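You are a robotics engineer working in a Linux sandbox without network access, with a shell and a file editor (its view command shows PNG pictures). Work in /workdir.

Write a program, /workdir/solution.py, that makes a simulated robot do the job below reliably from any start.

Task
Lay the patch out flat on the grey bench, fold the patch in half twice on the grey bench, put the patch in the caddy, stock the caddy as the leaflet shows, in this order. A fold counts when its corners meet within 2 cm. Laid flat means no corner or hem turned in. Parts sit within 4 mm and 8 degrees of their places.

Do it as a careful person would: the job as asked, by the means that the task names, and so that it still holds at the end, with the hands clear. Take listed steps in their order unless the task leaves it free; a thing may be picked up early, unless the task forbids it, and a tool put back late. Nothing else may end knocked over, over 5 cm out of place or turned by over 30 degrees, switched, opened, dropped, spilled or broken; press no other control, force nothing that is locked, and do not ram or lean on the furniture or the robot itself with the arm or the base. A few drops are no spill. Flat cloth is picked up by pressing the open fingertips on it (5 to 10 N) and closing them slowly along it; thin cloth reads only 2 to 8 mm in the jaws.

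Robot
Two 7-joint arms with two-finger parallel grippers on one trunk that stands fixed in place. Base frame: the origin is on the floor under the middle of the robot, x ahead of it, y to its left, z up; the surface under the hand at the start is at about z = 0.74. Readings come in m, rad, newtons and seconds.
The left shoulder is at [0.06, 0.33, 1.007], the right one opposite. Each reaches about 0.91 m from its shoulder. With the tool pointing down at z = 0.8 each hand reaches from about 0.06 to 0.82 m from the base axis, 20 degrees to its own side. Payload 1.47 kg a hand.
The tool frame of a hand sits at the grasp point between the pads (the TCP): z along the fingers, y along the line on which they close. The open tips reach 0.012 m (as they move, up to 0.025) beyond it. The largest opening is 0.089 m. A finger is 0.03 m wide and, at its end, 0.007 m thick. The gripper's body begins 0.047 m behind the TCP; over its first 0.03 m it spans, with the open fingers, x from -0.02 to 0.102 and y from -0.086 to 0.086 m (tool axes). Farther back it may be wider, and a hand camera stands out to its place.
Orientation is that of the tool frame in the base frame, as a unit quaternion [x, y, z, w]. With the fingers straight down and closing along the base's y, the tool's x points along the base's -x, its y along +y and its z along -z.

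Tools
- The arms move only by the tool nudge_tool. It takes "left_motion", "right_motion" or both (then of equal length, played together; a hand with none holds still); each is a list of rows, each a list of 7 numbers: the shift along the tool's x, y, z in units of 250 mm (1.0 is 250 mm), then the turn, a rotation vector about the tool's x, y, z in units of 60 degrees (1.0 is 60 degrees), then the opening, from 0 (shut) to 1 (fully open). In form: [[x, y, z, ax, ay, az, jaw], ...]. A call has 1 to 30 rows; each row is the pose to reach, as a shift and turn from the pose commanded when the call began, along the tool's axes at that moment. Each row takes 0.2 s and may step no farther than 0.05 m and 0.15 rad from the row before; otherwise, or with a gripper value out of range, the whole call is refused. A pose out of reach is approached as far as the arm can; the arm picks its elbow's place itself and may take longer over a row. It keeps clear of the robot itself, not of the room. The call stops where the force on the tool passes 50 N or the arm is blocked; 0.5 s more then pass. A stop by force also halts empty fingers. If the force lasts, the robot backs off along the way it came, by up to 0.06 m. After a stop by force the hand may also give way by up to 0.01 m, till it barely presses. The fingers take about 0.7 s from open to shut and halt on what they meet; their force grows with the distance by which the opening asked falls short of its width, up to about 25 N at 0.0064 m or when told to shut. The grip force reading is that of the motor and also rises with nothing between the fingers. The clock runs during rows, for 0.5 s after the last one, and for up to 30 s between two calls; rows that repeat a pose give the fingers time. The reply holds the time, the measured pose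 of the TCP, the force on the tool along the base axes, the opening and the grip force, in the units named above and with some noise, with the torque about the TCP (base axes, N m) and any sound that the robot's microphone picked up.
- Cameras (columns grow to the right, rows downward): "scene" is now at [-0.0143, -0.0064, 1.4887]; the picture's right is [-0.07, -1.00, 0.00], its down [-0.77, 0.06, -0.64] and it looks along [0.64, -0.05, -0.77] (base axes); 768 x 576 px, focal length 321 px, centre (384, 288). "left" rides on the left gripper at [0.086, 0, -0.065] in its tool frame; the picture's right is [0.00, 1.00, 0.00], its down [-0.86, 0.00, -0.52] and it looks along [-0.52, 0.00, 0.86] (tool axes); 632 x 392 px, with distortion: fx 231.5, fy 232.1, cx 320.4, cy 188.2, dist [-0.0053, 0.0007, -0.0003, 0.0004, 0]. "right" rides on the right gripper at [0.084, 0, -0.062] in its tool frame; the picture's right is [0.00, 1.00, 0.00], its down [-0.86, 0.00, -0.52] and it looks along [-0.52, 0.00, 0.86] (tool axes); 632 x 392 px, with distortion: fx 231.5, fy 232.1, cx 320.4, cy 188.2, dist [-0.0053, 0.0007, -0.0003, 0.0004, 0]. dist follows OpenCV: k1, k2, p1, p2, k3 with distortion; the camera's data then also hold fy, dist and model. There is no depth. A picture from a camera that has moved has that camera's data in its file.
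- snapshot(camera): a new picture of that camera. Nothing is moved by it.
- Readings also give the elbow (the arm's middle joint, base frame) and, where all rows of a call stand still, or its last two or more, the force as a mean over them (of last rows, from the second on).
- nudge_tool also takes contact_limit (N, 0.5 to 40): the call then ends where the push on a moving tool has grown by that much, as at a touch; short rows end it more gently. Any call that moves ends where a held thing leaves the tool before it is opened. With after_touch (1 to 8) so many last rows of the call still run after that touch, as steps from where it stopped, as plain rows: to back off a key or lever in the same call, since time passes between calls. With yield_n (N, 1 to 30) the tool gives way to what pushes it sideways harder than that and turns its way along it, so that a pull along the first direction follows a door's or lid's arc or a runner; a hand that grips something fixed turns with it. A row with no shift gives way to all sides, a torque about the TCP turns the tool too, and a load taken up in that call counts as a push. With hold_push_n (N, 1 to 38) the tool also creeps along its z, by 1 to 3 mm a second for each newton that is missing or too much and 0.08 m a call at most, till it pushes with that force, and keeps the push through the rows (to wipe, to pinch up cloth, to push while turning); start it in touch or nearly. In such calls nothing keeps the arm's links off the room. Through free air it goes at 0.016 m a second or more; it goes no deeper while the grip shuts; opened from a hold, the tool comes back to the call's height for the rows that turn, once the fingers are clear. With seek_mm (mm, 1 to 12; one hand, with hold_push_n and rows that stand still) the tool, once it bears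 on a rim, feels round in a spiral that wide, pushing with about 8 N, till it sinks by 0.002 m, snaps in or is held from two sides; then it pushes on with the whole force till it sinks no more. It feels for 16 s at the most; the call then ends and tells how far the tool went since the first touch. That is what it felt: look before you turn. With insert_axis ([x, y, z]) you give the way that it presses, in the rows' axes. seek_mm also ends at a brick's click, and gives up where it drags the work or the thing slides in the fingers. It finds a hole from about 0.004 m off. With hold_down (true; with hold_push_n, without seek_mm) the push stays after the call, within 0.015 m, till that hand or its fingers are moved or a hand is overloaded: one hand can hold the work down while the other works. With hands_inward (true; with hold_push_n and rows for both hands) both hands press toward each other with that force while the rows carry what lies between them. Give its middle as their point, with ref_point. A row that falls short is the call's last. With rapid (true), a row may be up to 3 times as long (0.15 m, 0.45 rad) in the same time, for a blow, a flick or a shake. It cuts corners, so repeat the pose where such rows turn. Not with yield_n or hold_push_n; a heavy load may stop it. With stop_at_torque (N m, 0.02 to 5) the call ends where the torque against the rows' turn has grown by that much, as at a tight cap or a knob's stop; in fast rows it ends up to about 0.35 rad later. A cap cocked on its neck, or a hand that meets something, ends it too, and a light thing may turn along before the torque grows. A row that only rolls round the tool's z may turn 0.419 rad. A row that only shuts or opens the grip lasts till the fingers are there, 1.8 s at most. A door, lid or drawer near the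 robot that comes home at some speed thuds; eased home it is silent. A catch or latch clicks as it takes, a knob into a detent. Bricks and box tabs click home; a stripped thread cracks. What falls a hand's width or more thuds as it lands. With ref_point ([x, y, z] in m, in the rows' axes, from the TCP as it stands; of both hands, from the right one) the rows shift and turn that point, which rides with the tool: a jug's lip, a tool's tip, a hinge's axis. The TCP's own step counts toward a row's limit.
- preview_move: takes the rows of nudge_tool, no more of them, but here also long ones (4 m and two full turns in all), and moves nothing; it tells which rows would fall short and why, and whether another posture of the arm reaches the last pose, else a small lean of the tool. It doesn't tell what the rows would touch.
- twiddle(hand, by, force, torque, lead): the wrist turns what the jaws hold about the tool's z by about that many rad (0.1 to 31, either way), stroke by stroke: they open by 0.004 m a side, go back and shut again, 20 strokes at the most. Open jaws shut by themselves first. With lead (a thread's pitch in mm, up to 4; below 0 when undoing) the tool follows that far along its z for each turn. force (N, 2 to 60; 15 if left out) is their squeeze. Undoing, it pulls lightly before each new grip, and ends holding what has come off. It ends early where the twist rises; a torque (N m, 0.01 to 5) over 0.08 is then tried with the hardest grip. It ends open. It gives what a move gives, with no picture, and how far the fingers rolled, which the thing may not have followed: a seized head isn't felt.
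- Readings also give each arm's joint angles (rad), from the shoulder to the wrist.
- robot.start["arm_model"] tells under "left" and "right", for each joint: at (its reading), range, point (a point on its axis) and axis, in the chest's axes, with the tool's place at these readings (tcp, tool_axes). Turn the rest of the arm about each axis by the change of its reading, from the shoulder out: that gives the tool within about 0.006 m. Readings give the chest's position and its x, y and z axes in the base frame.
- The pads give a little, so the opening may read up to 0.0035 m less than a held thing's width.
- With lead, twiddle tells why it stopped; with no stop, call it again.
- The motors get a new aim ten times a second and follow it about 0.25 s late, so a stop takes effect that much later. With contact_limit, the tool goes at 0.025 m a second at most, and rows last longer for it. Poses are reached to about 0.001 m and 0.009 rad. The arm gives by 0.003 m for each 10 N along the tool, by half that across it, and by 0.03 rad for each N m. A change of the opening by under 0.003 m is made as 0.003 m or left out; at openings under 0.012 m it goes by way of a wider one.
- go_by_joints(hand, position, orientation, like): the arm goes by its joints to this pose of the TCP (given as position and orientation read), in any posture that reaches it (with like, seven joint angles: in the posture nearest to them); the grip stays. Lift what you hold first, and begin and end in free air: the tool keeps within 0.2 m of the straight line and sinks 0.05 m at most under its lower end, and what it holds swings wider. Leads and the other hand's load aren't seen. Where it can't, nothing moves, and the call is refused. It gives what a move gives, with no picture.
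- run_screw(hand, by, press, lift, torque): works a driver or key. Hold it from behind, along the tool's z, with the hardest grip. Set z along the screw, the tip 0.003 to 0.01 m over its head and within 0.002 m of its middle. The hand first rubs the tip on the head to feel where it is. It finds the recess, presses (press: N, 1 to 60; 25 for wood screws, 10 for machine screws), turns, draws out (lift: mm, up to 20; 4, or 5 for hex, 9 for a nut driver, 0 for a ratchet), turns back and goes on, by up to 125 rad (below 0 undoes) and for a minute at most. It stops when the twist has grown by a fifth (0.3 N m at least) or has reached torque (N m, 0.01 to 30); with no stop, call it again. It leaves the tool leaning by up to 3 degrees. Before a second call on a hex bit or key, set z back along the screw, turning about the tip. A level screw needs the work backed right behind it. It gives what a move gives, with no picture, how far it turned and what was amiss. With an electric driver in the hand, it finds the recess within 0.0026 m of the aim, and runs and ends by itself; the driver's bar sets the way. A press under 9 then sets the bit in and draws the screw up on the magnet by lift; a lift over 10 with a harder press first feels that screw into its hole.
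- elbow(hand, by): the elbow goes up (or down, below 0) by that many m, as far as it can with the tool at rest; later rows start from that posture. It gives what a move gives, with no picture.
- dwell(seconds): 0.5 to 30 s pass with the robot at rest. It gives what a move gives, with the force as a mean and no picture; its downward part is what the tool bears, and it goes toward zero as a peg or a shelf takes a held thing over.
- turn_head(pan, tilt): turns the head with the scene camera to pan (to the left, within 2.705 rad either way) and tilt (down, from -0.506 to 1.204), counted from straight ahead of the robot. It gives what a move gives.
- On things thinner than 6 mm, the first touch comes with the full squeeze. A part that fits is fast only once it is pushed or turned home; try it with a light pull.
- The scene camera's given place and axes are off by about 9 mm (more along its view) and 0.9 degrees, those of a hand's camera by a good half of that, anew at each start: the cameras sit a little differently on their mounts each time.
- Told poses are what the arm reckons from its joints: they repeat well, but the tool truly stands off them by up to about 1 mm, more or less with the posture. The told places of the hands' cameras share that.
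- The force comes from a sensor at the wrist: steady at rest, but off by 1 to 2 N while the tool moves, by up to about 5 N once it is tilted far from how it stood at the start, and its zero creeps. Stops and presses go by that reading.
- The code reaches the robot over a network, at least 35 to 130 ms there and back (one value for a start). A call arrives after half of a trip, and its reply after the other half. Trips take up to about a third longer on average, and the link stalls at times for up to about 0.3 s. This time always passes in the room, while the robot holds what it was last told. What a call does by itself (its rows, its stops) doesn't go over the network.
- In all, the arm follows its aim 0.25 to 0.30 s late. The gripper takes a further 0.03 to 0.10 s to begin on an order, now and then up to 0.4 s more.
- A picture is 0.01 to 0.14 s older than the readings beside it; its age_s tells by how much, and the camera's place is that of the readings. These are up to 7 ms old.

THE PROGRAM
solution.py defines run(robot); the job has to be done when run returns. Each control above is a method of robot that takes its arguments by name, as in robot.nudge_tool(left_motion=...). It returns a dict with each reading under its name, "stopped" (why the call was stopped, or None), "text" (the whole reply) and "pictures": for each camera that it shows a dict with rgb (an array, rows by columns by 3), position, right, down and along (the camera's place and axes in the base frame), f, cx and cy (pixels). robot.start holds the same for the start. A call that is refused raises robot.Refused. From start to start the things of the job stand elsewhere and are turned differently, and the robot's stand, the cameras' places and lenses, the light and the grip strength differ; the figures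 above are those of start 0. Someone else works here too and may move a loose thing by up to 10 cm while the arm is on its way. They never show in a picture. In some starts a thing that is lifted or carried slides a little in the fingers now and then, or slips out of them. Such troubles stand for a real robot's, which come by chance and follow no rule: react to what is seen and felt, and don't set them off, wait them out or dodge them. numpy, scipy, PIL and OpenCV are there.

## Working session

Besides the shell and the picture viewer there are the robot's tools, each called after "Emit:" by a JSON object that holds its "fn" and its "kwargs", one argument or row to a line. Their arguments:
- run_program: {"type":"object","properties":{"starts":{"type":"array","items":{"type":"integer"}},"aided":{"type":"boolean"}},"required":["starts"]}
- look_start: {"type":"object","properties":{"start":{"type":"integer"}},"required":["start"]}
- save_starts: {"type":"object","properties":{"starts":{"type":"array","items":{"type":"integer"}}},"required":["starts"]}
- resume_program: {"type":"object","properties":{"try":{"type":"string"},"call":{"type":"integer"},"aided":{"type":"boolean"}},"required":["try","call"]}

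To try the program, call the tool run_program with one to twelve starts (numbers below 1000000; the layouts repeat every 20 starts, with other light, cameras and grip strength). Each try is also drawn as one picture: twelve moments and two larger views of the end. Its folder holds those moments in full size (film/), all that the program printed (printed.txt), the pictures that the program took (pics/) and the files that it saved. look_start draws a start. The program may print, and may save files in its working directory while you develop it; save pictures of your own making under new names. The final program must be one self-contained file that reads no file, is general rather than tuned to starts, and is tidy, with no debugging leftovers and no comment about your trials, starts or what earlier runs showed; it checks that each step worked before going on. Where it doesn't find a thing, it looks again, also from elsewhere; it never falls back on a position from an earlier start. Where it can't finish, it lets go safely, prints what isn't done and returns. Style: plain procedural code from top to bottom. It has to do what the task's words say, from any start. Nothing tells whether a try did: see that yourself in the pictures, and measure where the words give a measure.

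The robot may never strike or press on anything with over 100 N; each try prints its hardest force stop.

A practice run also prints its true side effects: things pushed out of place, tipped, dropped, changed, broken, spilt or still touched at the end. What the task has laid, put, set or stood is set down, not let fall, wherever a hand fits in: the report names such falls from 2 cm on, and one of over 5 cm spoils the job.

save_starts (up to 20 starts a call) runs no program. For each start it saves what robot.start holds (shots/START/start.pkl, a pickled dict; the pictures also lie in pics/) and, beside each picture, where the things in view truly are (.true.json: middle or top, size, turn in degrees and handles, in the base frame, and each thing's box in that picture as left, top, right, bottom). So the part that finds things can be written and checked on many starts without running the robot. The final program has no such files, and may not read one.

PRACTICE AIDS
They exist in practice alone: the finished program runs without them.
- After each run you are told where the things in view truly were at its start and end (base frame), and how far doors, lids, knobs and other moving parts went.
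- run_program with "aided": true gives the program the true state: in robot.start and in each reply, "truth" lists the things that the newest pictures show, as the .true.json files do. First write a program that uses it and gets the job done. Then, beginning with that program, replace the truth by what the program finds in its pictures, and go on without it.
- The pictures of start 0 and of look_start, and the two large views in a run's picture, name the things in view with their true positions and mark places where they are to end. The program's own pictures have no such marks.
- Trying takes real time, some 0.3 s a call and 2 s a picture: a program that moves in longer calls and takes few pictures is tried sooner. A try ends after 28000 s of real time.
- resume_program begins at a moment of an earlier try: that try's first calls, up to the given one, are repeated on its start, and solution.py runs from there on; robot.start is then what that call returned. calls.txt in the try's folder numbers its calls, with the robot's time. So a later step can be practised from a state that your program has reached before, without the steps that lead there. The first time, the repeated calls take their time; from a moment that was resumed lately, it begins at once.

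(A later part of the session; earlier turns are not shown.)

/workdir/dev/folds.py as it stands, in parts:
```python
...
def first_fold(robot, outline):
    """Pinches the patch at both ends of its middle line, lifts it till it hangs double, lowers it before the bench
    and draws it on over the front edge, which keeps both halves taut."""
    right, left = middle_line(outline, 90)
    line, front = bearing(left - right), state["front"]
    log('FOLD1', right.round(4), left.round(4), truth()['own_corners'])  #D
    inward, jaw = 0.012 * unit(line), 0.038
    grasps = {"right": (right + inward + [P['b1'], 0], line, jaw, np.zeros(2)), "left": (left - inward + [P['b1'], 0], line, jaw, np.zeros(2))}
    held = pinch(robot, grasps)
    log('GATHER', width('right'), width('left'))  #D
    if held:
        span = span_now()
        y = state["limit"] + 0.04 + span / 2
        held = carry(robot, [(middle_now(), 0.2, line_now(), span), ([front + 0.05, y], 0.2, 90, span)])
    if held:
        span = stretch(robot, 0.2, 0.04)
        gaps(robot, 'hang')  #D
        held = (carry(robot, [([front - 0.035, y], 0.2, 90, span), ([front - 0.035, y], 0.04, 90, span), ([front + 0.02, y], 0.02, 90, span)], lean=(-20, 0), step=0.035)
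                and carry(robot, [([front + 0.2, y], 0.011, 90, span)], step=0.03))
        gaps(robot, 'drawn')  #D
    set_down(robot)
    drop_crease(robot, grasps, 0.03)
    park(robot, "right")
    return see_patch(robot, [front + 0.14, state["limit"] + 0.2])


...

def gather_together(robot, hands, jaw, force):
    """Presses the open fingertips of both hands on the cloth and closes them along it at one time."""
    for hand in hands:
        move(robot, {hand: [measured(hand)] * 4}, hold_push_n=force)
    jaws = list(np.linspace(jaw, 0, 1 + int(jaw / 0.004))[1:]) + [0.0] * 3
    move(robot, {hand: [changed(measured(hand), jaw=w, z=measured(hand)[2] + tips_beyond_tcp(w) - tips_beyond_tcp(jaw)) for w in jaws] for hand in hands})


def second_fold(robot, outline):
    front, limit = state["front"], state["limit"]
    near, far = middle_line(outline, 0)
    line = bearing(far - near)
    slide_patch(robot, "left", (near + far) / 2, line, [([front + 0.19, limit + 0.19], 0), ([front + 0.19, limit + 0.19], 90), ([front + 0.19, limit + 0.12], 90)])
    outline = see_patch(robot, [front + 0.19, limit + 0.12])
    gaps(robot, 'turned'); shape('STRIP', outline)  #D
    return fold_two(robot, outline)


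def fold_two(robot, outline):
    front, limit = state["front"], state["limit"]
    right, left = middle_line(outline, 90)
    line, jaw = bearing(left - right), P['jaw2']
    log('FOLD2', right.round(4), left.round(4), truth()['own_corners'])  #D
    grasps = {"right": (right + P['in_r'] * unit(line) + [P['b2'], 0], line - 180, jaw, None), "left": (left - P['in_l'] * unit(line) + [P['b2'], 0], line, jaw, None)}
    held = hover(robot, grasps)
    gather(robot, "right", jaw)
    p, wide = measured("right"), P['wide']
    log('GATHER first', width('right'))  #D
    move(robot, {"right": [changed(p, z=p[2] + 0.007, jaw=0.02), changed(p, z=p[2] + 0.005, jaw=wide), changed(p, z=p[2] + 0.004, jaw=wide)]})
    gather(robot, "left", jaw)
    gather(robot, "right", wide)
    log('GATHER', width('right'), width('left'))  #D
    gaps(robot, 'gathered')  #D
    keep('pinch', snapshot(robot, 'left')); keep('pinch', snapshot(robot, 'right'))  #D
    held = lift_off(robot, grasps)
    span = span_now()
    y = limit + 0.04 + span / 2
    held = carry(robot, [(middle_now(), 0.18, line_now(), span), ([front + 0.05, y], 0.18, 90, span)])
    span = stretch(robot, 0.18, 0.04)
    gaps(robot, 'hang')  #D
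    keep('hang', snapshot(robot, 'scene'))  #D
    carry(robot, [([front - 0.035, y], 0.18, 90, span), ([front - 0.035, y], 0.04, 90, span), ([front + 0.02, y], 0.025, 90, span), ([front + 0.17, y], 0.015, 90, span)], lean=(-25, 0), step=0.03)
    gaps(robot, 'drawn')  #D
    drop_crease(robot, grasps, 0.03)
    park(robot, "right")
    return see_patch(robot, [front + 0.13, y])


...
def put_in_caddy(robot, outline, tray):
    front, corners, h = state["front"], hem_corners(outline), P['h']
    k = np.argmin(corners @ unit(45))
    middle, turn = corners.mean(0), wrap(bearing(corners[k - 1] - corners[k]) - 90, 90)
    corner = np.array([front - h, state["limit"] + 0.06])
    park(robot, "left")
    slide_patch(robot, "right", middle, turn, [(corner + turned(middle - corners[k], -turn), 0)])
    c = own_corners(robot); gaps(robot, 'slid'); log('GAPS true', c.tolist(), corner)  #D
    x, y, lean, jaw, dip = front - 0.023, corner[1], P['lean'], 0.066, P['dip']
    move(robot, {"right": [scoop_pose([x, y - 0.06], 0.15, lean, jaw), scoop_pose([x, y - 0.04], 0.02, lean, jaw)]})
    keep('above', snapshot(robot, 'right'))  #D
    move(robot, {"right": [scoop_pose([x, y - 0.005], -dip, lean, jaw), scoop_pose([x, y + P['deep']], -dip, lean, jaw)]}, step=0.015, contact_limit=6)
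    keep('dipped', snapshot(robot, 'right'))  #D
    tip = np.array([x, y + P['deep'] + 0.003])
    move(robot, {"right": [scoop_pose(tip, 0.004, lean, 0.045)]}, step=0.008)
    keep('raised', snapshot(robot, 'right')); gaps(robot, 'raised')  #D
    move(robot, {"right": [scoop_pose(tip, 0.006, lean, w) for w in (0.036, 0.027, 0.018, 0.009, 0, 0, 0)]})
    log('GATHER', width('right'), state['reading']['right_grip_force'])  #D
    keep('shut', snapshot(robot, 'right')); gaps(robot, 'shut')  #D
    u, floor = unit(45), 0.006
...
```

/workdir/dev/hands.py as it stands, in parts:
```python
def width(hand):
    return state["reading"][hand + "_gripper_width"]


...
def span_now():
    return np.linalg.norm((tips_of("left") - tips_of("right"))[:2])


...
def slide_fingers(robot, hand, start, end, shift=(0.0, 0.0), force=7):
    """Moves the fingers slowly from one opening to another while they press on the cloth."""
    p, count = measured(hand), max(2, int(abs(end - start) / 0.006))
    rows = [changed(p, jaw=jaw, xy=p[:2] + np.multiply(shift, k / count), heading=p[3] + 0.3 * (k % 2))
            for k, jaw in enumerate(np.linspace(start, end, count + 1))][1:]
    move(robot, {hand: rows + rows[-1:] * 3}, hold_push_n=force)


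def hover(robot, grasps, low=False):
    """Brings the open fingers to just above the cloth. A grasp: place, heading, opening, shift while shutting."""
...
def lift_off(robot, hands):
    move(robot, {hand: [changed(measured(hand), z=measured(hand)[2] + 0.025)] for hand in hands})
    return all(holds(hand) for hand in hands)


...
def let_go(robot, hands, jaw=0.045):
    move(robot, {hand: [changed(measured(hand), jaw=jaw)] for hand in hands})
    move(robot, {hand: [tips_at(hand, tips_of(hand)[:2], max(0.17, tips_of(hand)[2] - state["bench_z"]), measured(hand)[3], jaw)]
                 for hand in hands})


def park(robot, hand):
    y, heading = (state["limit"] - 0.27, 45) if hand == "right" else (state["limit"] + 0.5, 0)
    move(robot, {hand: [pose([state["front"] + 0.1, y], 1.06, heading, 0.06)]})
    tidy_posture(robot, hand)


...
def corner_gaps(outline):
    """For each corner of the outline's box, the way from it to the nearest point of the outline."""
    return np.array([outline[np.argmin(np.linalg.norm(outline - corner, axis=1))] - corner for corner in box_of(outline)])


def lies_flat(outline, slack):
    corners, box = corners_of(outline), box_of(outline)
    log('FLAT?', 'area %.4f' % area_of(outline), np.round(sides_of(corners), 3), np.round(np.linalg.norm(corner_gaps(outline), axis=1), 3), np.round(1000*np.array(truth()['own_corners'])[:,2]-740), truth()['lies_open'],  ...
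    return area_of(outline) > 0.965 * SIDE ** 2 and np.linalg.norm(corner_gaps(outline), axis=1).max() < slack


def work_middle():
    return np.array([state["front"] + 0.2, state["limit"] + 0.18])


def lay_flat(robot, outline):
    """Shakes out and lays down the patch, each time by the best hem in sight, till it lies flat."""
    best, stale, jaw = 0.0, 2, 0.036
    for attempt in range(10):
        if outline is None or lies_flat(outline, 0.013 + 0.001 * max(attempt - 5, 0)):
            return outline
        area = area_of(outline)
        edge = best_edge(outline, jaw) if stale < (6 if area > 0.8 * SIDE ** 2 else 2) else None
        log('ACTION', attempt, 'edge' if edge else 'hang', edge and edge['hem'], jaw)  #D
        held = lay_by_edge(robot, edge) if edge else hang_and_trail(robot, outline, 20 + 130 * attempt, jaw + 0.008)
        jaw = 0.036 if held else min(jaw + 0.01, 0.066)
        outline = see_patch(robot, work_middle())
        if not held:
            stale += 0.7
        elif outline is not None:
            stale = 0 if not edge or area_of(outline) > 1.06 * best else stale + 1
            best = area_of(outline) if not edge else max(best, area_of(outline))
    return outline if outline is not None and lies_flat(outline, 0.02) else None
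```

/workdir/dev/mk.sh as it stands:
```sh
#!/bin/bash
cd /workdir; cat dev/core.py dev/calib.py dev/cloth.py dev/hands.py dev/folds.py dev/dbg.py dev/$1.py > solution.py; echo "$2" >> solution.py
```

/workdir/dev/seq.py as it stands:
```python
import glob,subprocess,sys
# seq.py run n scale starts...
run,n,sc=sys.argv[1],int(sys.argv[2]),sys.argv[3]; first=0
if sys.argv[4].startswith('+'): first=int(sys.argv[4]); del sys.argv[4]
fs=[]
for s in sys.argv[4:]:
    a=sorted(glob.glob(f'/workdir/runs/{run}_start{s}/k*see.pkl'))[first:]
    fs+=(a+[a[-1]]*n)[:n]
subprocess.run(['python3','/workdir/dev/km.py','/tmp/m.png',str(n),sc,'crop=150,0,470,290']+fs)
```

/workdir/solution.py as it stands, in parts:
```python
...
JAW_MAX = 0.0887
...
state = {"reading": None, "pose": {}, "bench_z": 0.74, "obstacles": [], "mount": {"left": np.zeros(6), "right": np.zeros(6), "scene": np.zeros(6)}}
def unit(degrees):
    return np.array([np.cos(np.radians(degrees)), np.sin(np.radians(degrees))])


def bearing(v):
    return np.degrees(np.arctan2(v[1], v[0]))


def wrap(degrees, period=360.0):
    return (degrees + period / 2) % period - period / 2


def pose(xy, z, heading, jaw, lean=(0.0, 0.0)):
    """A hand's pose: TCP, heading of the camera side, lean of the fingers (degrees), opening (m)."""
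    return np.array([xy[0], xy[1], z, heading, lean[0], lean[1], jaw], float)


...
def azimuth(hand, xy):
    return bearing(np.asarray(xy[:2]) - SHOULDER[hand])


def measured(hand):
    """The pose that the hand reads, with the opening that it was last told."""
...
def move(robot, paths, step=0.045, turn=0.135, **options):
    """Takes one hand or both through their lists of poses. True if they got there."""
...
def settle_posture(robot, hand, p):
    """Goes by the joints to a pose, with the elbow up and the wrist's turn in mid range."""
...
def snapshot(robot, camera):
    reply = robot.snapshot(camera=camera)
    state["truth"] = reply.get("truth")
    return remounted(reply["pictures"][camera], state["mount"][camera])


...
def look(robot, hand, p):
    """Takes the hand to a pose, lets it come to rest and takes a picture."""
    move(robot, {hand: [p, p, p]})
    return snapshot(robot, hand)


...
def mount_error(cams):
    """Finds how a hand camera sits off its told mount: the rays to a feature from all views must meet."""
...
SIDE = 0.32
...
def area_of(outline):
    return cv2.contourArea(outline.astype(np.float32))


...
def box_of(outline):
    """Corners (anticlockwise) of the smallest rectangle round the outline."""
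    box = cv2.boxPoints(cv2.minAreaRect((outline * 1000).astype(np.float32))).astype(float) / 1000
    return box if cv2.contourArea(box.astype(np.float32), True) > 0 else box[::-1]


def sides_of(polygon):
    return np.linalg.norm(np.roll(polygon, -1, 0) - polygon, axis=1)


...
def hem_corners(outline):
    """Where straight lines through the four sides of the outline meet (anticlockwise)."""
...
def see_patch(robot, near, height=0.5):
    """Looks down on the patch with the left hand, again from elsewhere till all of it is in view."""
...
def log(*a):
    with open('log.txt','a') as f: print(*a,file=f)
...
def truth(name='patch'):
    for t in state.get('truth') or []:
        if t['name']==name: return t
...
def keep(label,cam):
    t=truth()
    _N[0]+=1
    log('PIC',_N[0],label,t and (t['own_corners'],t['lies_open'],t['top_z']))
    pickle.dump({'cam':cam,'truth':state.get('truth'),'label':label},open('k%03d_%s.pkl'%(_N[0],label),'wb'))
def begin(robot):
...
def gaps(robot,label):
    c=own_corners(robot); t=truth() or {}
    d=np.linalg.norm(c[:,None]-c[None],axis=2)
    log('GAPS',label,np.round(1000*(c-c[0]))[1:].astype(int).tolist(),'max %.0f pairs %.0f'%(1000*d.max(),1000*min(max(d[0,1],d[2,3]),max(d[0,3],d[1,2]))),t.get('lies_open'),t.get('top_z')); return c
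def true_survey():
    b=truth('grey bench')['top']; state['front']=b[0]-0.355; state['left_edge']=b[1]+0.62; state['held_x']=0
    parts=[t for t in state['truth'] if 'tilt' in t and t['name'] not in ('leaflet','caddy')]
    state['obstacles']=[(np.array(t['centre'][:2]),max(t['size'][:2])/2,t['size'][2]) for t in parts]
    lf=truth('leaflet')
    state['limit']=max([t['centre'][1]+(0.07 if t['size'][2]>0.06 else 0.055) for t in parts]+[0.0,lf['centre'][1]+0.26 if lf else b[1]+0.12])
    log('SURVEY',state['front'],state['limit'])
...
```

View /tmp/m.png

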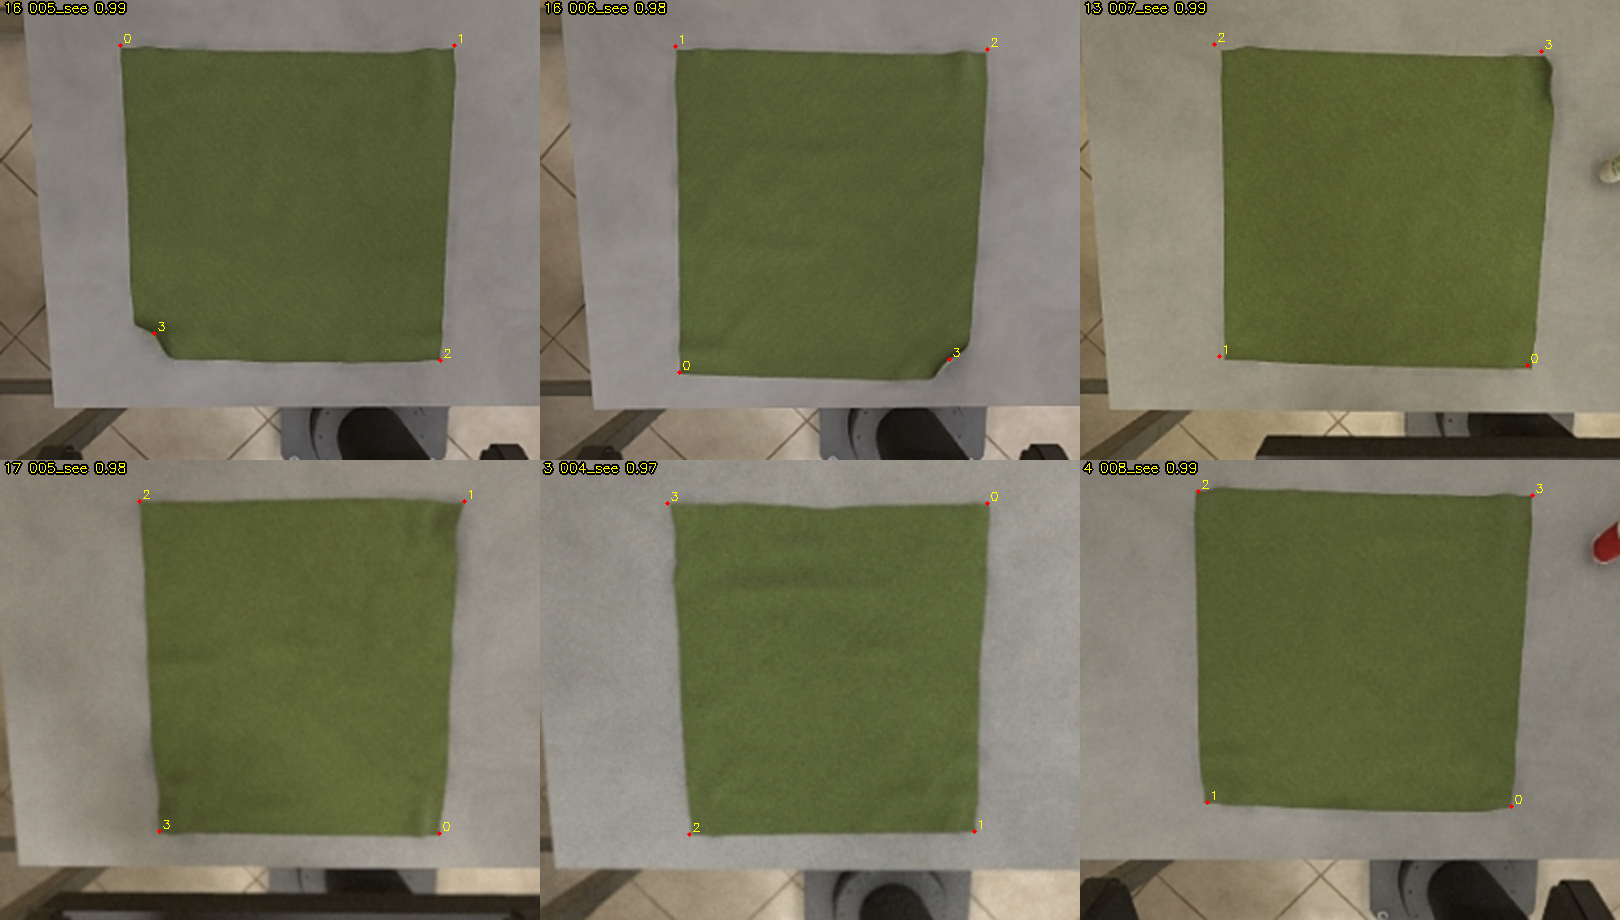

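```bash
cd /workdir; for s in 1 3 4 6 7 9 11 13 15 17; do echo == $s; grep -E "FLAT\?" runs/030_start$s/log.txt | awk '{print}' | sed -E 's/FLAT\? area ([0-9.]+) \[[^]]*\] (\[[^]]*\]) (\[[^]]*\]) ([0-9.]+).*/\4 \2 \3/' | tr -s ' ' | tr '\n' '|' ; echo; done; python3 dev/seq.py 030 8 0.6 4 6 9 15 13
```

```text
== 1
0.24 [0.041 0.027 0.011 0.074] [ 1. 21. 20. 1.]|0.4 [0.02 0.03 0.06 0.07] [2. 3. 1. 3.]|0.41 [0.012 0.012 0.154 0.035] [7. 3. 3. 1.]|0.72 [0.036 0.006 0.054 0.09 ] [4. 1. 1. 1.]|0.98 [0.015 0.005 0.007 0.006] [4. 1. 1. 1.]|0.99 [0.007 0.008 0.006 0.007] [4. 1. 1. 1.]|
== 3
0.24 [0.039 0.038 0.005 0.062] [ 1. 24. 24. 11.]|0.38 [0.015 0.024 0.087 0.112] [ 1. 4. 1. 15.]|0.54 [0.008 0.019 0.167 0.012] [2. 3. 1. 1.]|0.97 [0.007 0.007 0.007 0.004] [1. 2. 1. 6.]|
== 4
0.23 [0.038 0.047 0.087 0.015] [ 1. 14. 44. 1.]|0.4 [0.032 0.118 0.014 0.028] [11. 10. -4. 1.]|0.5 [0.102 0.122 0.012 0.011] [1. 1. 1. 1.]|0.79 [0.064 0.032 0.011 0.051] [1. 1. 1. 4.]|0.98 [0.01 0.018 0.011 0.004] [1. 1. 1. 1.]|0.96 [0.009 0.022 0.029 0.009] [1. 1. 1. 1.]|0.95 [0.009 0.004 0.011 0.051] [1. 2. 1. 1.]|0.99 [0.009 0.007 0.009 0.011] [1. 1. 1. 1.]|
== 6
0.24 [0.051 0.018 0.069 0.004] [ 1. 21. 51. 1.]|0.38 [0.07 0.052 0.042 0.016] [ 1. 3. 1. 16.]|0.47 [0.008 0.017 0.116 0.027] [ 1. 3. 3. 12.]|0.96 [0.005 0.007 0.02 0.006] [ 4. 3. 1. 24.]|0.97 [0.006 0.006 0.006 0.017] [ 2. 2. 1. 22.]|0.99 [0.016 0.008 0.008 0.005] [ 2. 1. 1. 22.]|0.98 [0.004 0.006 0.029 0.009] [ 2. 1. 1. 16.]|0.99 [0.009 0.007 0.011 0.009] [1. 1. 1. 8.]|
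== 7
0.23 [0.05 0.032 0.02 0.077] [ 1. 32. 64. 2.]|0.34 [0.034 0.048 0.039 0.024] [1. 1. 1. 1.]|0.47 [0.009 0.013 0.164 0.026] [10. 2. 1. 33.]|0.88 [0.056 0.032 0.007 0.011] [4. 1. 1. 1.]|0.96 [0.009 0.007 0.011 0.015] [1. 1. 1. 2.]|0.97 [0.011 0.01 0.01 0.009] [1. 1. 1. 1.]|
== 9
0.24 [0.07 0.041 0.033 0.022] [ 1. 15. 33. 1.]|0.39 [0.049 0.01 0.052 0.02 ] [2. 2. 1. 1.]|0.45 [0.117 0.136 0.012 0.015] [9. 3. 3. 3.]|0.61 [0.002 0.129 0.039 0.005] [2. 3. 1. 1.]|0.6 [0.009 0.009 0.144 0.06 ] [2. 1. 4. 1.]|0.75 [0.026 0.048 0.05 0.007] [ 2. 25. 4. 2.]|0.7 [0.017 0.007 0.028 0.05 ] [2. 3. 8. 1.]|0.95 [0.008 0.008 0.025 0.01 ] [2. 2. 1. 1.]|0.98 [0.007 0.007 0.006 0.016] [2. 5. 1. 1.]|
== 11
0.24 [0.041 0.028 0.024 0.077] [ 1. 15. 47. 1.]|0.43 [0.08 0.085 0.024 0.015] [1. 2. 1. 3.]|0.49 [0.008 0.031 0.159 0.013] [8. 2. 1. 1.]|0.96 [0.008 0.007 0.013 0.01 ] [1. 2. 1. 1.]|0.98 [0.009 0.006 0.004 0.011] [1. 2. 1. 1.]|
== 13
0.24 [0.039 0.025 0.004 0.069] [ 1. 25. 39. 1.]|0.34 [0.025 0.019 0.085 0.072] [1. 3. 1. 4.]|0.56 [0.004 0.022 0.125 0.019] [1. 3. 3. 1.]|0.97 [0.008 0.004 0.007 0.025] [ 1. 2. 1. 22.]|0.99 [0.008 0.006 0.007 0.021] [ 1. 2. 1. 25.]|0.97 [0.023 0.009 0.013 0.007] [ 1. 3. 1. 25.]|0.99 [0.006 0.012 0.006 0.005] [ 1. 3. 1. 19.]|
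== 15
0.25 [0.045 0.029 0.028 0.075] [ 1. 5. 21. 1.]|0.32 [0.043 0.058 0.004 0.032] [ 1. 1. 18. 1.]|0.47 [0.017 0.02 0.157 0.061] [6. 1. 1. 1.]|0.67 [0.012 0.08 0.021 0.008] [4. 3. 3. 1.]|0.68 [0.021 0.02 0.078 0.023] [3. 1. 3. 1.]|0.98 [0.018 0.006 0.005 0.007] [2. 1. 1. 1.]|0.99 [0.006 0.008 0.009 0.016] [3. 1. 1. 1.]|0.98 [0.012 0.006 0.013 0.007] [2. 1. 3. 1.]|
== 17
0.24 [0.081 0.04 0.02 0.015] [ 1. 27. 52. 1.]|0.37 [0.076 0.092 0.022 0.001] [1. 4. 8. 1.]|0.46 [0.132 0.018 0.002 0.117] [1. 2. 1. 1.]|0.68 [0.016 0.068 0.04 0.005] [ 1. 17. 2. 13.]|0.98 [0.009 0.008 0.006 0.004] [ 1. 15. 7. 1.]|
```

View /tmp/m.png

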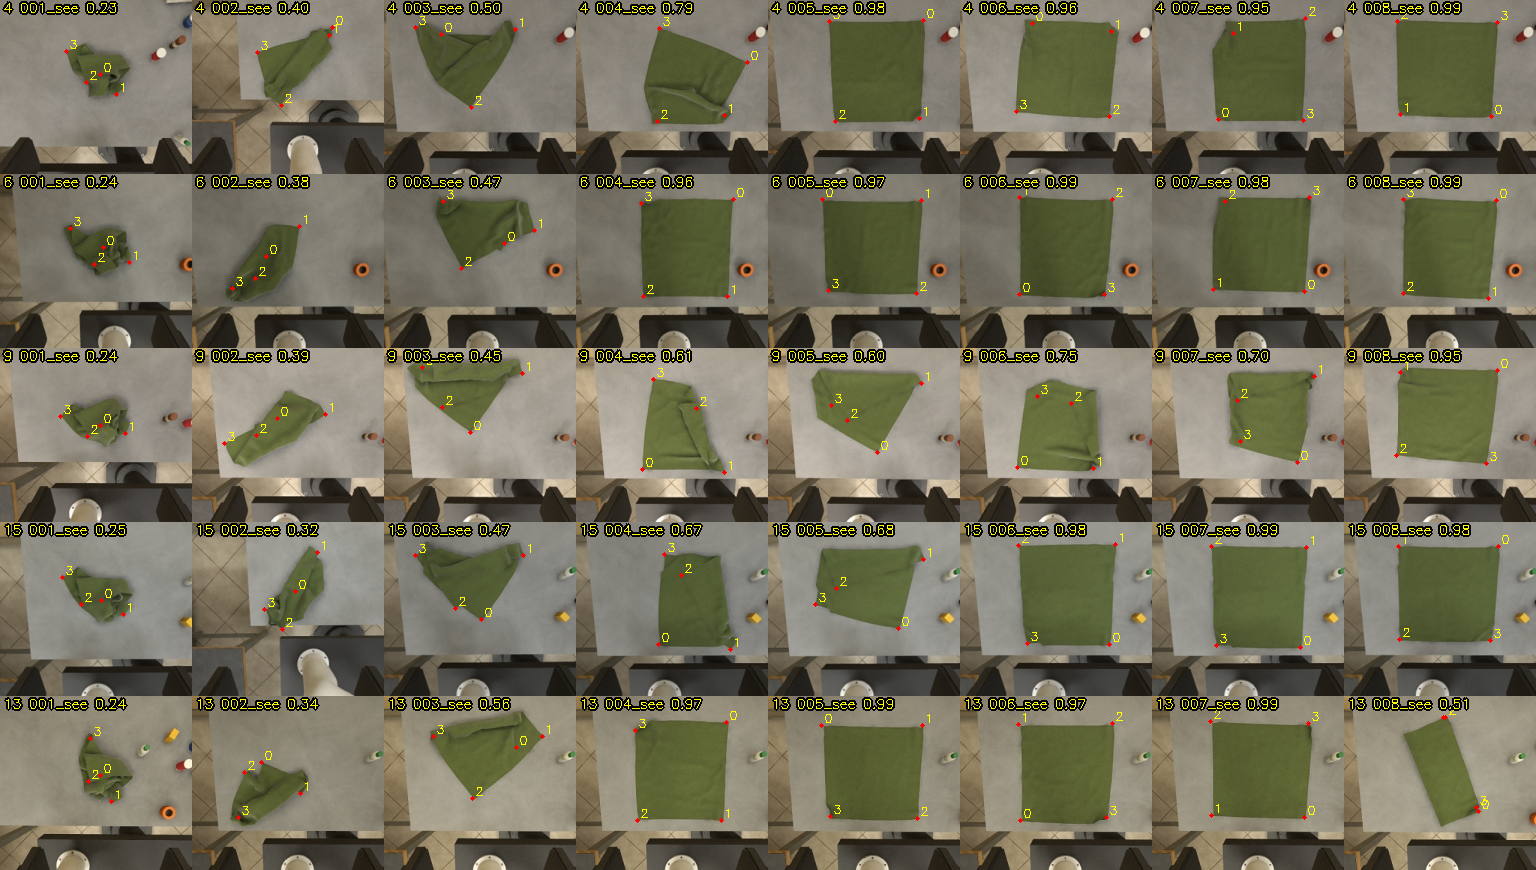

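```bash
cd /workdir; cat dev/exp3.py; ls runs/007_start20; python3 dev/km.py /tmp/m.png 3 0.85 runs/007_start20/k*{calR,rack,parts,scene}.pkl; ls shots | tr '\n' ' '; python3 -c "
import json
t=json.load(open('shots/0/pics/000_scene.true.json')) if __import__('os').path.exists('shots/0/pics/000_scene.true.json') else None
print(t)"
```

```text
def run(robot):
    begin(robot)
    b=truth('grey bench')['top']; x0=b[0]-0.355; cy=b[1]
    settle_posture(robot,'right',pose([0.30,-0.50],1.08,-30,JAW_MAX))
    settle_posture(robot,'left',pose([0.40,0.20],1.08,0,JAW_MAX))
    for xy,z,heading,lean in [((0.40,0.15),1.08,0,25),((0.45,0.10),1.04,-80,20),((0.42,0.15),1.05,-150,15),((0.42,0.05),1.0,-60,0),((0.40,0.10),1.05,70,20),((0.45,0.15),1.0,0,40)]:
        move(robot,{'left':[pose(xy,z,heading,JAW_MAX,lean*unit(heading))]})
        keep('calL',snapshot(robot,'left'))
    move(robot,{'left':[pose((0.35,0.5),1.08,20,JAW_MAX)]})
    keep('scene',snapshot(robot,'scene'))
    for xy,z,heading,lean in [((0.40,-0.30),1.08,0,25),((0.45,-0.25),1.04,80,20),((0.42,-0.25),1.05,160,15),((0.45,-0.15),1.0,60,0),((0.42,-0.25),1.05,-70,20),((0.45,-0.25),1.0,0,40)]:
        move(robot,{'right':[pose(xy,z,heading,JAW_MAX,lean*unit(heading))]})
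        keep('calR',snapshot(robot,'right'))
    sx=b[0]-0.15+0.118; sy=cy-0.33
    for xy,z,heading,lean in [((sx-0.06,sy),0.87,0,20),((sx-0.06,sy),0.93,0,20),((sx-0.05,sy+0.05),0.83,0,0),((sx-0.05,sy-0.05),0.83,0,0),((sx,sy-0.03),0.86,90,10),((sx-0.02,sy+0.03),0.86,-90,10)]:
        move(robot,{'right':[pose(xy,z,heading,JAW_MAX,lean*unit(heading))]})
        keep('rack',snapshot(robot,'right'))
    for xy,z,heading,lean in [((x0+0.15,cy-0.06),0.95,0,20),((x0+0.15,cy-0.1),0.9,90,20)]:
        move(robot,{'right':[pose(xy,z,heading,JAW_MAX,lean*unit(heading))]})
        keep('parts',snapshot(robot,'right'))
calls.txt
film
film.png
k001_calL.pkl
k002_calL.pkl
k003_calL.pkl
k004_calL.pkl
k005_calL.pkl
k006_calL.pkl
k007_scene.pkl
k008_calR.pkl
k009_calR.pkl
k010_calR.pkl
k011_calR.pkl
k012_calR.pkl
k013_calR.pkl
k014_rack.pkl
k015_rack.pkl
k016_rack.pkl
k017_rack.pkl
k018_rack.pkl
k019_rack.pkl
k020_parts.pkl
k021_parts.pkl
log.txt
pics
printed.txt
solution.py
0 1 10 11 12 13 14 15 16 17 18 19 2 3 4 5 6 7 8 9 {'time_s': 0.0, 'things': [{'name': 'patch', 'centre': [0.494, 0.177, 0.756], 'corners': [[0.416, 0.12, 0.757], [0.481, 0.076, 0.754], [0.613, 0.271, 0.742], [0.512, 0.264, 0.742]], 'top_z': 0.792, 'own_corners': [[0.485, 0.185, 0.741], [0.413, 0.145, 0.766], [0.468, 0.237, 0.756], [0.613, 0.271, 0.742]], 'lies_open': 0.25, 'box': [276, 286, 341, 347]}, {'name': 'grey bench', 'top': [0.675, -0.05, 0.74], 'size': [1.24, 0.71], 'yaw': -90.0}, {'name': 'caddy', 'top': [0.493, -0.38, 0.746], 'size': [0.25, 0.22], 'yaw': -90.0}, {'name': 'eyelet tin', 'centre': [0.5, -0.199, 0.76], 'size': [0.033, 0.033, 0.041], 'yaw': 160.0, 'tilt': 0, 'foot_top_z': [0.74, 0.781], 'box': [430, 299, 444, 317]}, {'name': 'needle case', 'centre': [0.546, 0.004, 0.771], 'size': [0.022, 0.022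, 0.062], 'yaw': 176.0, 'tilt': 0, 'foot_top_z': [0.74, 0.802], 'box': [361, 287, 369, 306]}, {'name': 'twine spool', 'centre': [0.394, -0.042, 0.768], 'size': [0.027, 0.027, 0.056], 'yaw': -51.0, 'tilt': 0, 'foot_top_z': [0.74, 0.796], 'box': [379, 332, 390, 352]}, {'name': 'beeswax block', 'centre': [0.393, 0.045, 0.761], 'size': [0.02, 0.028, 0.042], 'yaw': 118.0, 'tilt': 0, 'foot_top_z': [0.74, 0.782], 'box': [346, 336, 358, 355]}, {'name': 'pole splint', 'centre': [0.388, -0.172, 0.773], 'size': [0.016, 0.016, 0.066], 'yaw': -68.0, 'tilt': 0, 'foot_top_z': [0.74, 0.806], 'box': [431, 331, 440, 349]}, {'name': 'seam sealer bottle', 'centre': [0.526, -0.126, 0.775], 'size': [0.024, 0.024, 0.07], 'yaw': -56.0, 'tilt': 0, 'foot_top_z': [0.74, 0.81], 'box': [406, 289, 415, 309]}, {'name': 'patch tape roll', 'centre': [0.643, -0.086, 0.755], 'size': [0.044, 0.044, 0.03], 'yaw': -87.0, 'tilt': 0, 'foot_top_z': [0.74, 0.77], 'box': [387, 266, 401, 283]}, {'name': 'caddy', 'centre': [0.525, -0.38, 0.762], 'size': [0.266, 0.3, 0.044], 'yaw': -90.0, 'tilt': 0, 'foot_top_z': [0.74, 0.784], 'box': [442, 259, 562, 349]}]}
```

View /tmp/m.png

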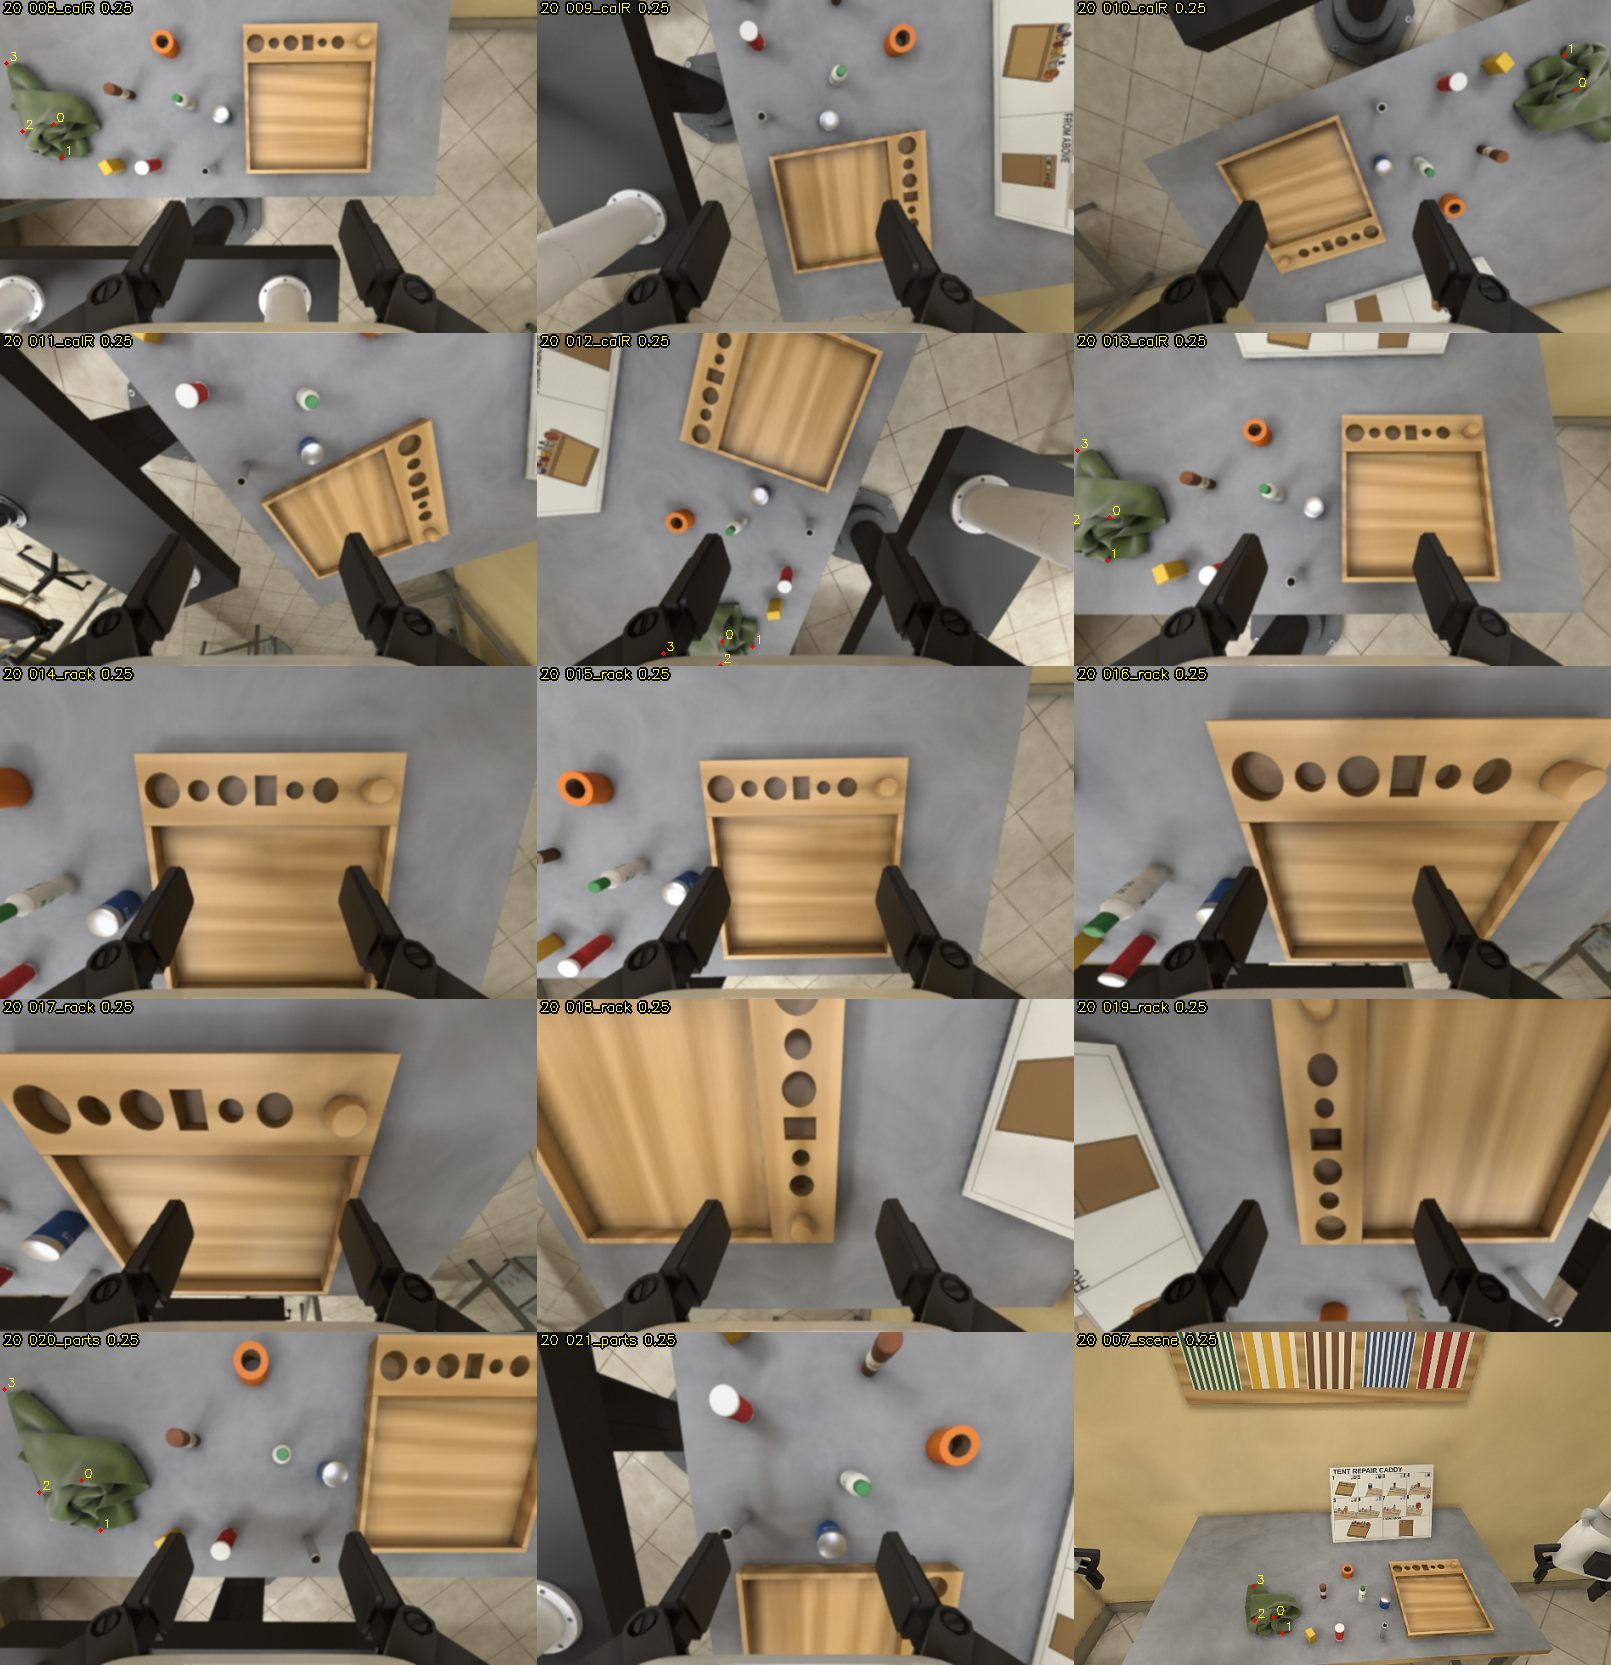

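```bash
cd /workdir; python3 - <<'E'
import json,numpy as np,glob
import matplotlib
E
python3 - <<'E'
import json,numpy as np,glob
rel=[]
for s in range(20):
    T={}
    for f in glob.glob(f'shots/{s}/pics/000_*.true.json'):
        for t in json.load(open(f))['things']:
            if t['name']=='caddy' and 'top' in t: continue
            T[t['name']]=t
    b=T['grey bench']['top']
    P=np.array([np.array(t['centre'][:2])-[b[0]-.355,b[1]] for n,t in T.items() if 'tilt' in t and n not in('caddy','leaflet')])
    d=np.linalg.norm(P[:,None]-P[None],axis=2)+np.eye(len(P))
    lf=T.get('leaflet')
    print(s,b,len(P),'x',P[:,0].min().round(3),P[:,0].max().round(3),'y',P[:,1].min().round(3),P[:,1].max().round(3),'dmin',d.min().round(3),'caddy',np.round(np.array(T['caddy']['centre'][:2])-b[:2],3),T['caddy']['yaw'],'lf',lf and (np.round(np.array(lf['centre'][:2])-[b[0]-.355,b[1]],3).tolist(),lf['yaw'],lf['size']),'patch',np.round(np.array(T['patch']['centre'][:2])-[b[0]-.355,b[1]],2))
E
```

```text
0 [0.675, -0.05, 0.74] 7 x 0.068 0.323 y -0.149 0.095 dmin 0.077 caddy [-0.15 -0.33] -90.0 lf None patch [0.17 0.23]
1 [0.625, -0.1, 0.74] 7 x 0.018 0.381 y -0.198 0.055 dmin 0.071 caddy [-0.15 -0.33] -90.0 lf ([0.534, -0.077], -85.0, [0.42, 0.193, 0.265]) patch [0.2 0.3]
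2 [0.625, -0.15, 0.74] 7 x 0.058 0.38 y -0.154 0.066 dmin 0.051 caddy [-0.15 -0.33] -90.0 lf ([0.537, -0.091], -85.0, [0.42, 0.193, 0.265]) patch [0.14 0.34]
3 [0.675, -0.15, 0.74] 7 x 0.018 0.285 y -0.216 -0.016 dmin 0.063 caddy [-0.15 -0.33] -90.0 lf ([0.515, -0.285], -103.0, [0.42, 0.193, 0.265]) patch [0.17 0.3 ]
4 [0.625, -0.05, 0.74] 7 x 0.035 0.421 y -0.171 0.054 dmin 0.066 caddy [-0.15 -0.33] -90.0 lf None patch [0.26 0.24]
5 [0.575, -0.05, 0.74] 7 x 0.103 0.265 y -0.139 0.046 dmin 0.06 caddy [-0.15 -0.33] -90.0 lf ([0.527, -0.133], -95.0, [0.42, 0.193, 0.265]) patch [0.25 0.3 ]
6 [0.575, 0.05, 0.74] 7 x 0.02 0.315 y -0.186 0.029 dmin 0.054 caddy [-0.15 -0.33] -90.0 lf ([0.576, -0.187], -84.0, [0.42, 0.193, 0.265]) patch [0.18 0.33]
7 [0.575, -0.05, 0.74] 7 x 0.069 0.301 y -0.159 0.07 dmin 0.073 caddy [-0.15 -0.33] -90.0 lf ([0.558, -0.29], -86.0, [0.42, 0.193, 0.265]) patch [0.18 0.26]
8 [0.575, -0.05, 0.74] 7 x 0.046 0.34 y -0.154 0.044 dmin 0.071 caddy [-0.15 -0.33] -90.0 lf ([0.518, -0.255], -85.0, [0.42, 0.193, 0.265]) patch [0.19 0.26]
9 [0.625, -0.05, 0.74] 7 x 0.029 0.345 y -0.16 0.094 dmin 0.076 caddy [-0.15 -0.33] -90.0 lf None patch [0.14 0.31]
10 [0.575, 0.0, 0.74] 7 x 0.028 0.321 y -0.213 0.073 dmin 0.055 caddy [-0.15 -0.33] -90.0 lf ([0.577, -0.225], -85.0, [0.42, 0.193, 0.265]) patch [0.2  0.32]
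11 [0.575, -0.15, 0.74] 7 x 0.057 0.32 y -0.151 0.073 dmin 0.066 caddy [-0.15 -0.33] -90.0 lf ([0.508, -0.143], -101.0, [0.42, 0.193, 0.265]) patch [0.22 0.34]
12 [0.575, -0.1, 0.74] 7 x 0.044 0.319 y -0.111 0.025 dmin 0.049 caddy [-0.15 -0.33] -90.0 lf ([0.542, -0.251], -85.0, [0.42, 0.193, 0.265]) patch [0.2  0.33]
13 [0.575, 0.0, 0.74] 7 x 0.024 0.3 y -0.222 0.089 dmin 0.054 caddy [-0.15 -0.33] -90.0 lf ([0.534, -0.185], -96.0, [0.42, 0.193, 0.265]) patch [0.18 0.22]
14 [0.675, -0.05, 0.74] 7 x 0.037 0.345 y -0.147 0.007 dmin 0.062 caddy [-0.15 -0.33] -90.0 lf None patch [0.23 0.25]
15 [0.575, -0.05, 0.74] 7 x 0.051 0.318 y -0.149 0.075 dmin 0.046 caddy [-0.15 -0.33] -90.0 lf ([0.506, -0.269], -79.0, [0.42, 0.193, 0.265]) patch [0.22 0.36]
16 [0.625, -0.15, 0.74] 7 x 0.093 0.285 y -0.126 0.034 dmin 0.06 caddy [-0.15 -0.33] -90.0 lf ([0.515, -0.07], -103.0, [0.42, 0.193, 0.265]) patch [0.2  0.36]
17 [0.575, -0.15, 0.74] 7 x 0.063 0.294 y -0.151 0.023 dmin 0.065 caddy [-0.15 -0.33] -90.0 lf ([0.517, -0.21], -88.0, [0.42, 0.193, 0.265]) patch [0.17 0.31]
18 [0.575, -0.05, 0.74] 7 x 0.11 0.314 y -0.138 0.05 dmin 0.055 caddy [-0.15 -0.33] -90.0 lf ([0.52, -0.088], -87.0, [0.42, 0.193, 0.265]) patch [0.21 0.24]
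19 [0.675, -0.1, 0.74] 7 x 0.071 0.386 y -0.134 0.078 dmin 0.063 caddy [-0.15 -0.33] -90.0 lf None patch [0.23 0.27]Traceback (most recent call last):
  File "<stdin>", line 2, in <module>
ModuleNotFoundError: No module named 'matplotlib'
```

```bash
cd /workdir; cp dev/folds.py dev/folds_039.py; python3 - <<'E'
import re
s=open('dev/hands.py').read()
s=s.replace('''def work_middle():''','''def wipe_corners(robot, outline):
    """At each corner one finger holds the patch down while the other wipes outward, which lays down what stands up."""
    box = box_of(outline)
    for k, gap in enumerate(corner_gaps(outline)):
        inward = unit(bearing(gap + 0.03 * unit(bearing(box[k - 2] - box[k]))))
        stroke = np.clip(2 * np.linalg.norm(gap) + 0.028, 0.05, 0.078)
        xy = box[k] + (stroke + 0.014) * inward
        heading = azimuth("left", xy) + wrap(bearing(inward) + 90 - azimuth("left", xy), 180)
        if hover(robot, {"left": (xy, heading, 0.0, None)}):
            move(robot, {"left": [measured("left")] * 3}, hold_push_n=5)
            slide_fingers(robot, "left", 0.0, stroke, -inward * stroke / 2, 5)
        let_go(robot, ["left"], stroke)


def work_middle():''')
s=s.replace('''    for attempt in range(10):
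        if outline is None or lies_flat(outline, 0.013 + 0.001 * max(attempt - 5, 0)):''','''    for attempt in range(14):
        if outline is not None and lies_flat(outline, 0.045, 0.92):
            log('WIPE')  #D
            wipe_corners(robot, outline)
            outline = see_patch(robot, work_middle())
        if outline is None or lies_flat(outline, 0.013 + 0.001 * max(attempt - 5, 0)):''')
s=s.replace('def lies_flat(outline, slack):','def lies_flat(outline, slack, share=0.965):').replace('area_of(outline) > 0.965 * SIDE','area_of(outline) > share * SIDE')
open('dev/hands.py','w').write(s)
s=open('dev/folds.py').read()
s=s.replace("[P['b1'], 0]","[0.002, 0]").replace("[P['b2'], 0]","[0.002, 0]").replace("P['jaw2']","0.038").replace("P['in_r']","0.016").replace("P['in_l']","0.012").replace("P['wide']","0.05").replace("P['h']","0.034").replace("P['lean']","45").replace("P['dip']","0.033").replace("P['deep']","0.018")
s=s.replace('''    held = lift_off(robot, grasps)
    span = span_now()''','''    held = lift_off(robot, grasps)
    log('GATHER lifted', width('right'), width('left'), state['reading']['right_grip_force'], state['reading']['left_grip_force'])  #D
    span = span_now()''')
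s=s.replace('''corner = np.array([front - h, state["limit"] + 0.06])''','''corner = np.array([front - h, max([state["limit"] + 0.06] + [xy[1] + 0.15 for xy, _, _ in state["obstacles"] if xy[0] < front + 0.12])])''')
i=s.index('def gather_together'); j=s.index('def second_fold'); s=s[:i]+s[j:]
open('dev/folds.py','w').write(s)
E
cat > dev/exp18.py <<'E'

def calibrate_left(robot):
    cams=[]
    for xy,z,heading,lean in [((0.32,0.28),1.10,-20,30),((0.50,0.30),1.04,-80,30),((0.45,0.10),1.05,-150,15),((0.32,-0.05),1.0,-30,35),((0.40,0.0),1.07,60,10),((0.45,0.12),0.98,0,40)]:
        cams.append(look(robot,'left',pose(xy,z,heading,JAW_MAX,lean*unit(heading))))
        keep('calL',cams[-1])
    state['mount']['left']=mount_error(cams)

def calibrate_right(robot,b):
    cams=[]; o=np.array([b[0]-.355,b[1]])
    for xy,z,heading,lean in [((0.08,-0.28),1.08,0,25),((0.16,-0.25),1.02,80,25),((0.2,-0.2),1.04,150,15),((0.12,-0.06),1.0,20,15),((0.14,-0.05),1.04,-70,20),((0.06,-0.1),0.96,0,40)]:
        cams.append(look(robot,'right',pose(o+xy,z,heading,JAW_MAX,lean*unit(heading))))
        keep('calR',cams[-1])

def shape(label,o):
    log(label,'box',np.round(sides_of(box_of(o)),3),'area %.4f'%area_of(o),'hems',np.round(sides_of(hem_corners(o)),3),'gaps',np.round(np.linalg.norm(corner_gaps(o),axis=1),3))

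def run(robot):
    begin(robot); true_survey()
    c=truth()['centre'][:2]; b=truth('grey bench')['top']; tray=np.array([b[0]-.182,b[1]-.33])
    settle_posture(robot,'right',pose([0.33,-0.42],1.05,20,JAW_MAX))
    settle_posture(robot,'left',pose([0.35,0.25],1.08,0,JAW_MAX))
    calibrate_left(robot)
    park(robot,'left')
    keep('scene',snapshot(robot,'scene'))
    calibrate_right(robot,b)
    park(robot,'right')
    o=lay_flat(robot,see_patch(robot,c))
    print('flat',o is not None, truth()['lies_open'], state['reading']['clock'])
    if o is None: return
    log('STAGE flat',state['reading']['clock'])
    o=first_fold(robot,o); gaps(robot,'fold1'); shape('STRIP',o)
    log('STAGE strip',state['reading']['clock'])
    o=second_fold(robot,o); gaps(robot,'fold2'); shape('SQUARE',o)
    log('STAGE square',state['reading']['clock'])
    put_in_caddy(robot,o,tray)
    keep('tray',look(robot,'right',pose(tray-[0.06,0],0.95,0,JAW_MAX,(22,0)))); gaps(robot,'tray')
E
dev/mk.sh exp18; python3 -m pyflakes solution.py 2>&1 | head; python3 -c "import solution"
```

```text
python3.13: No module named pyflakes
```

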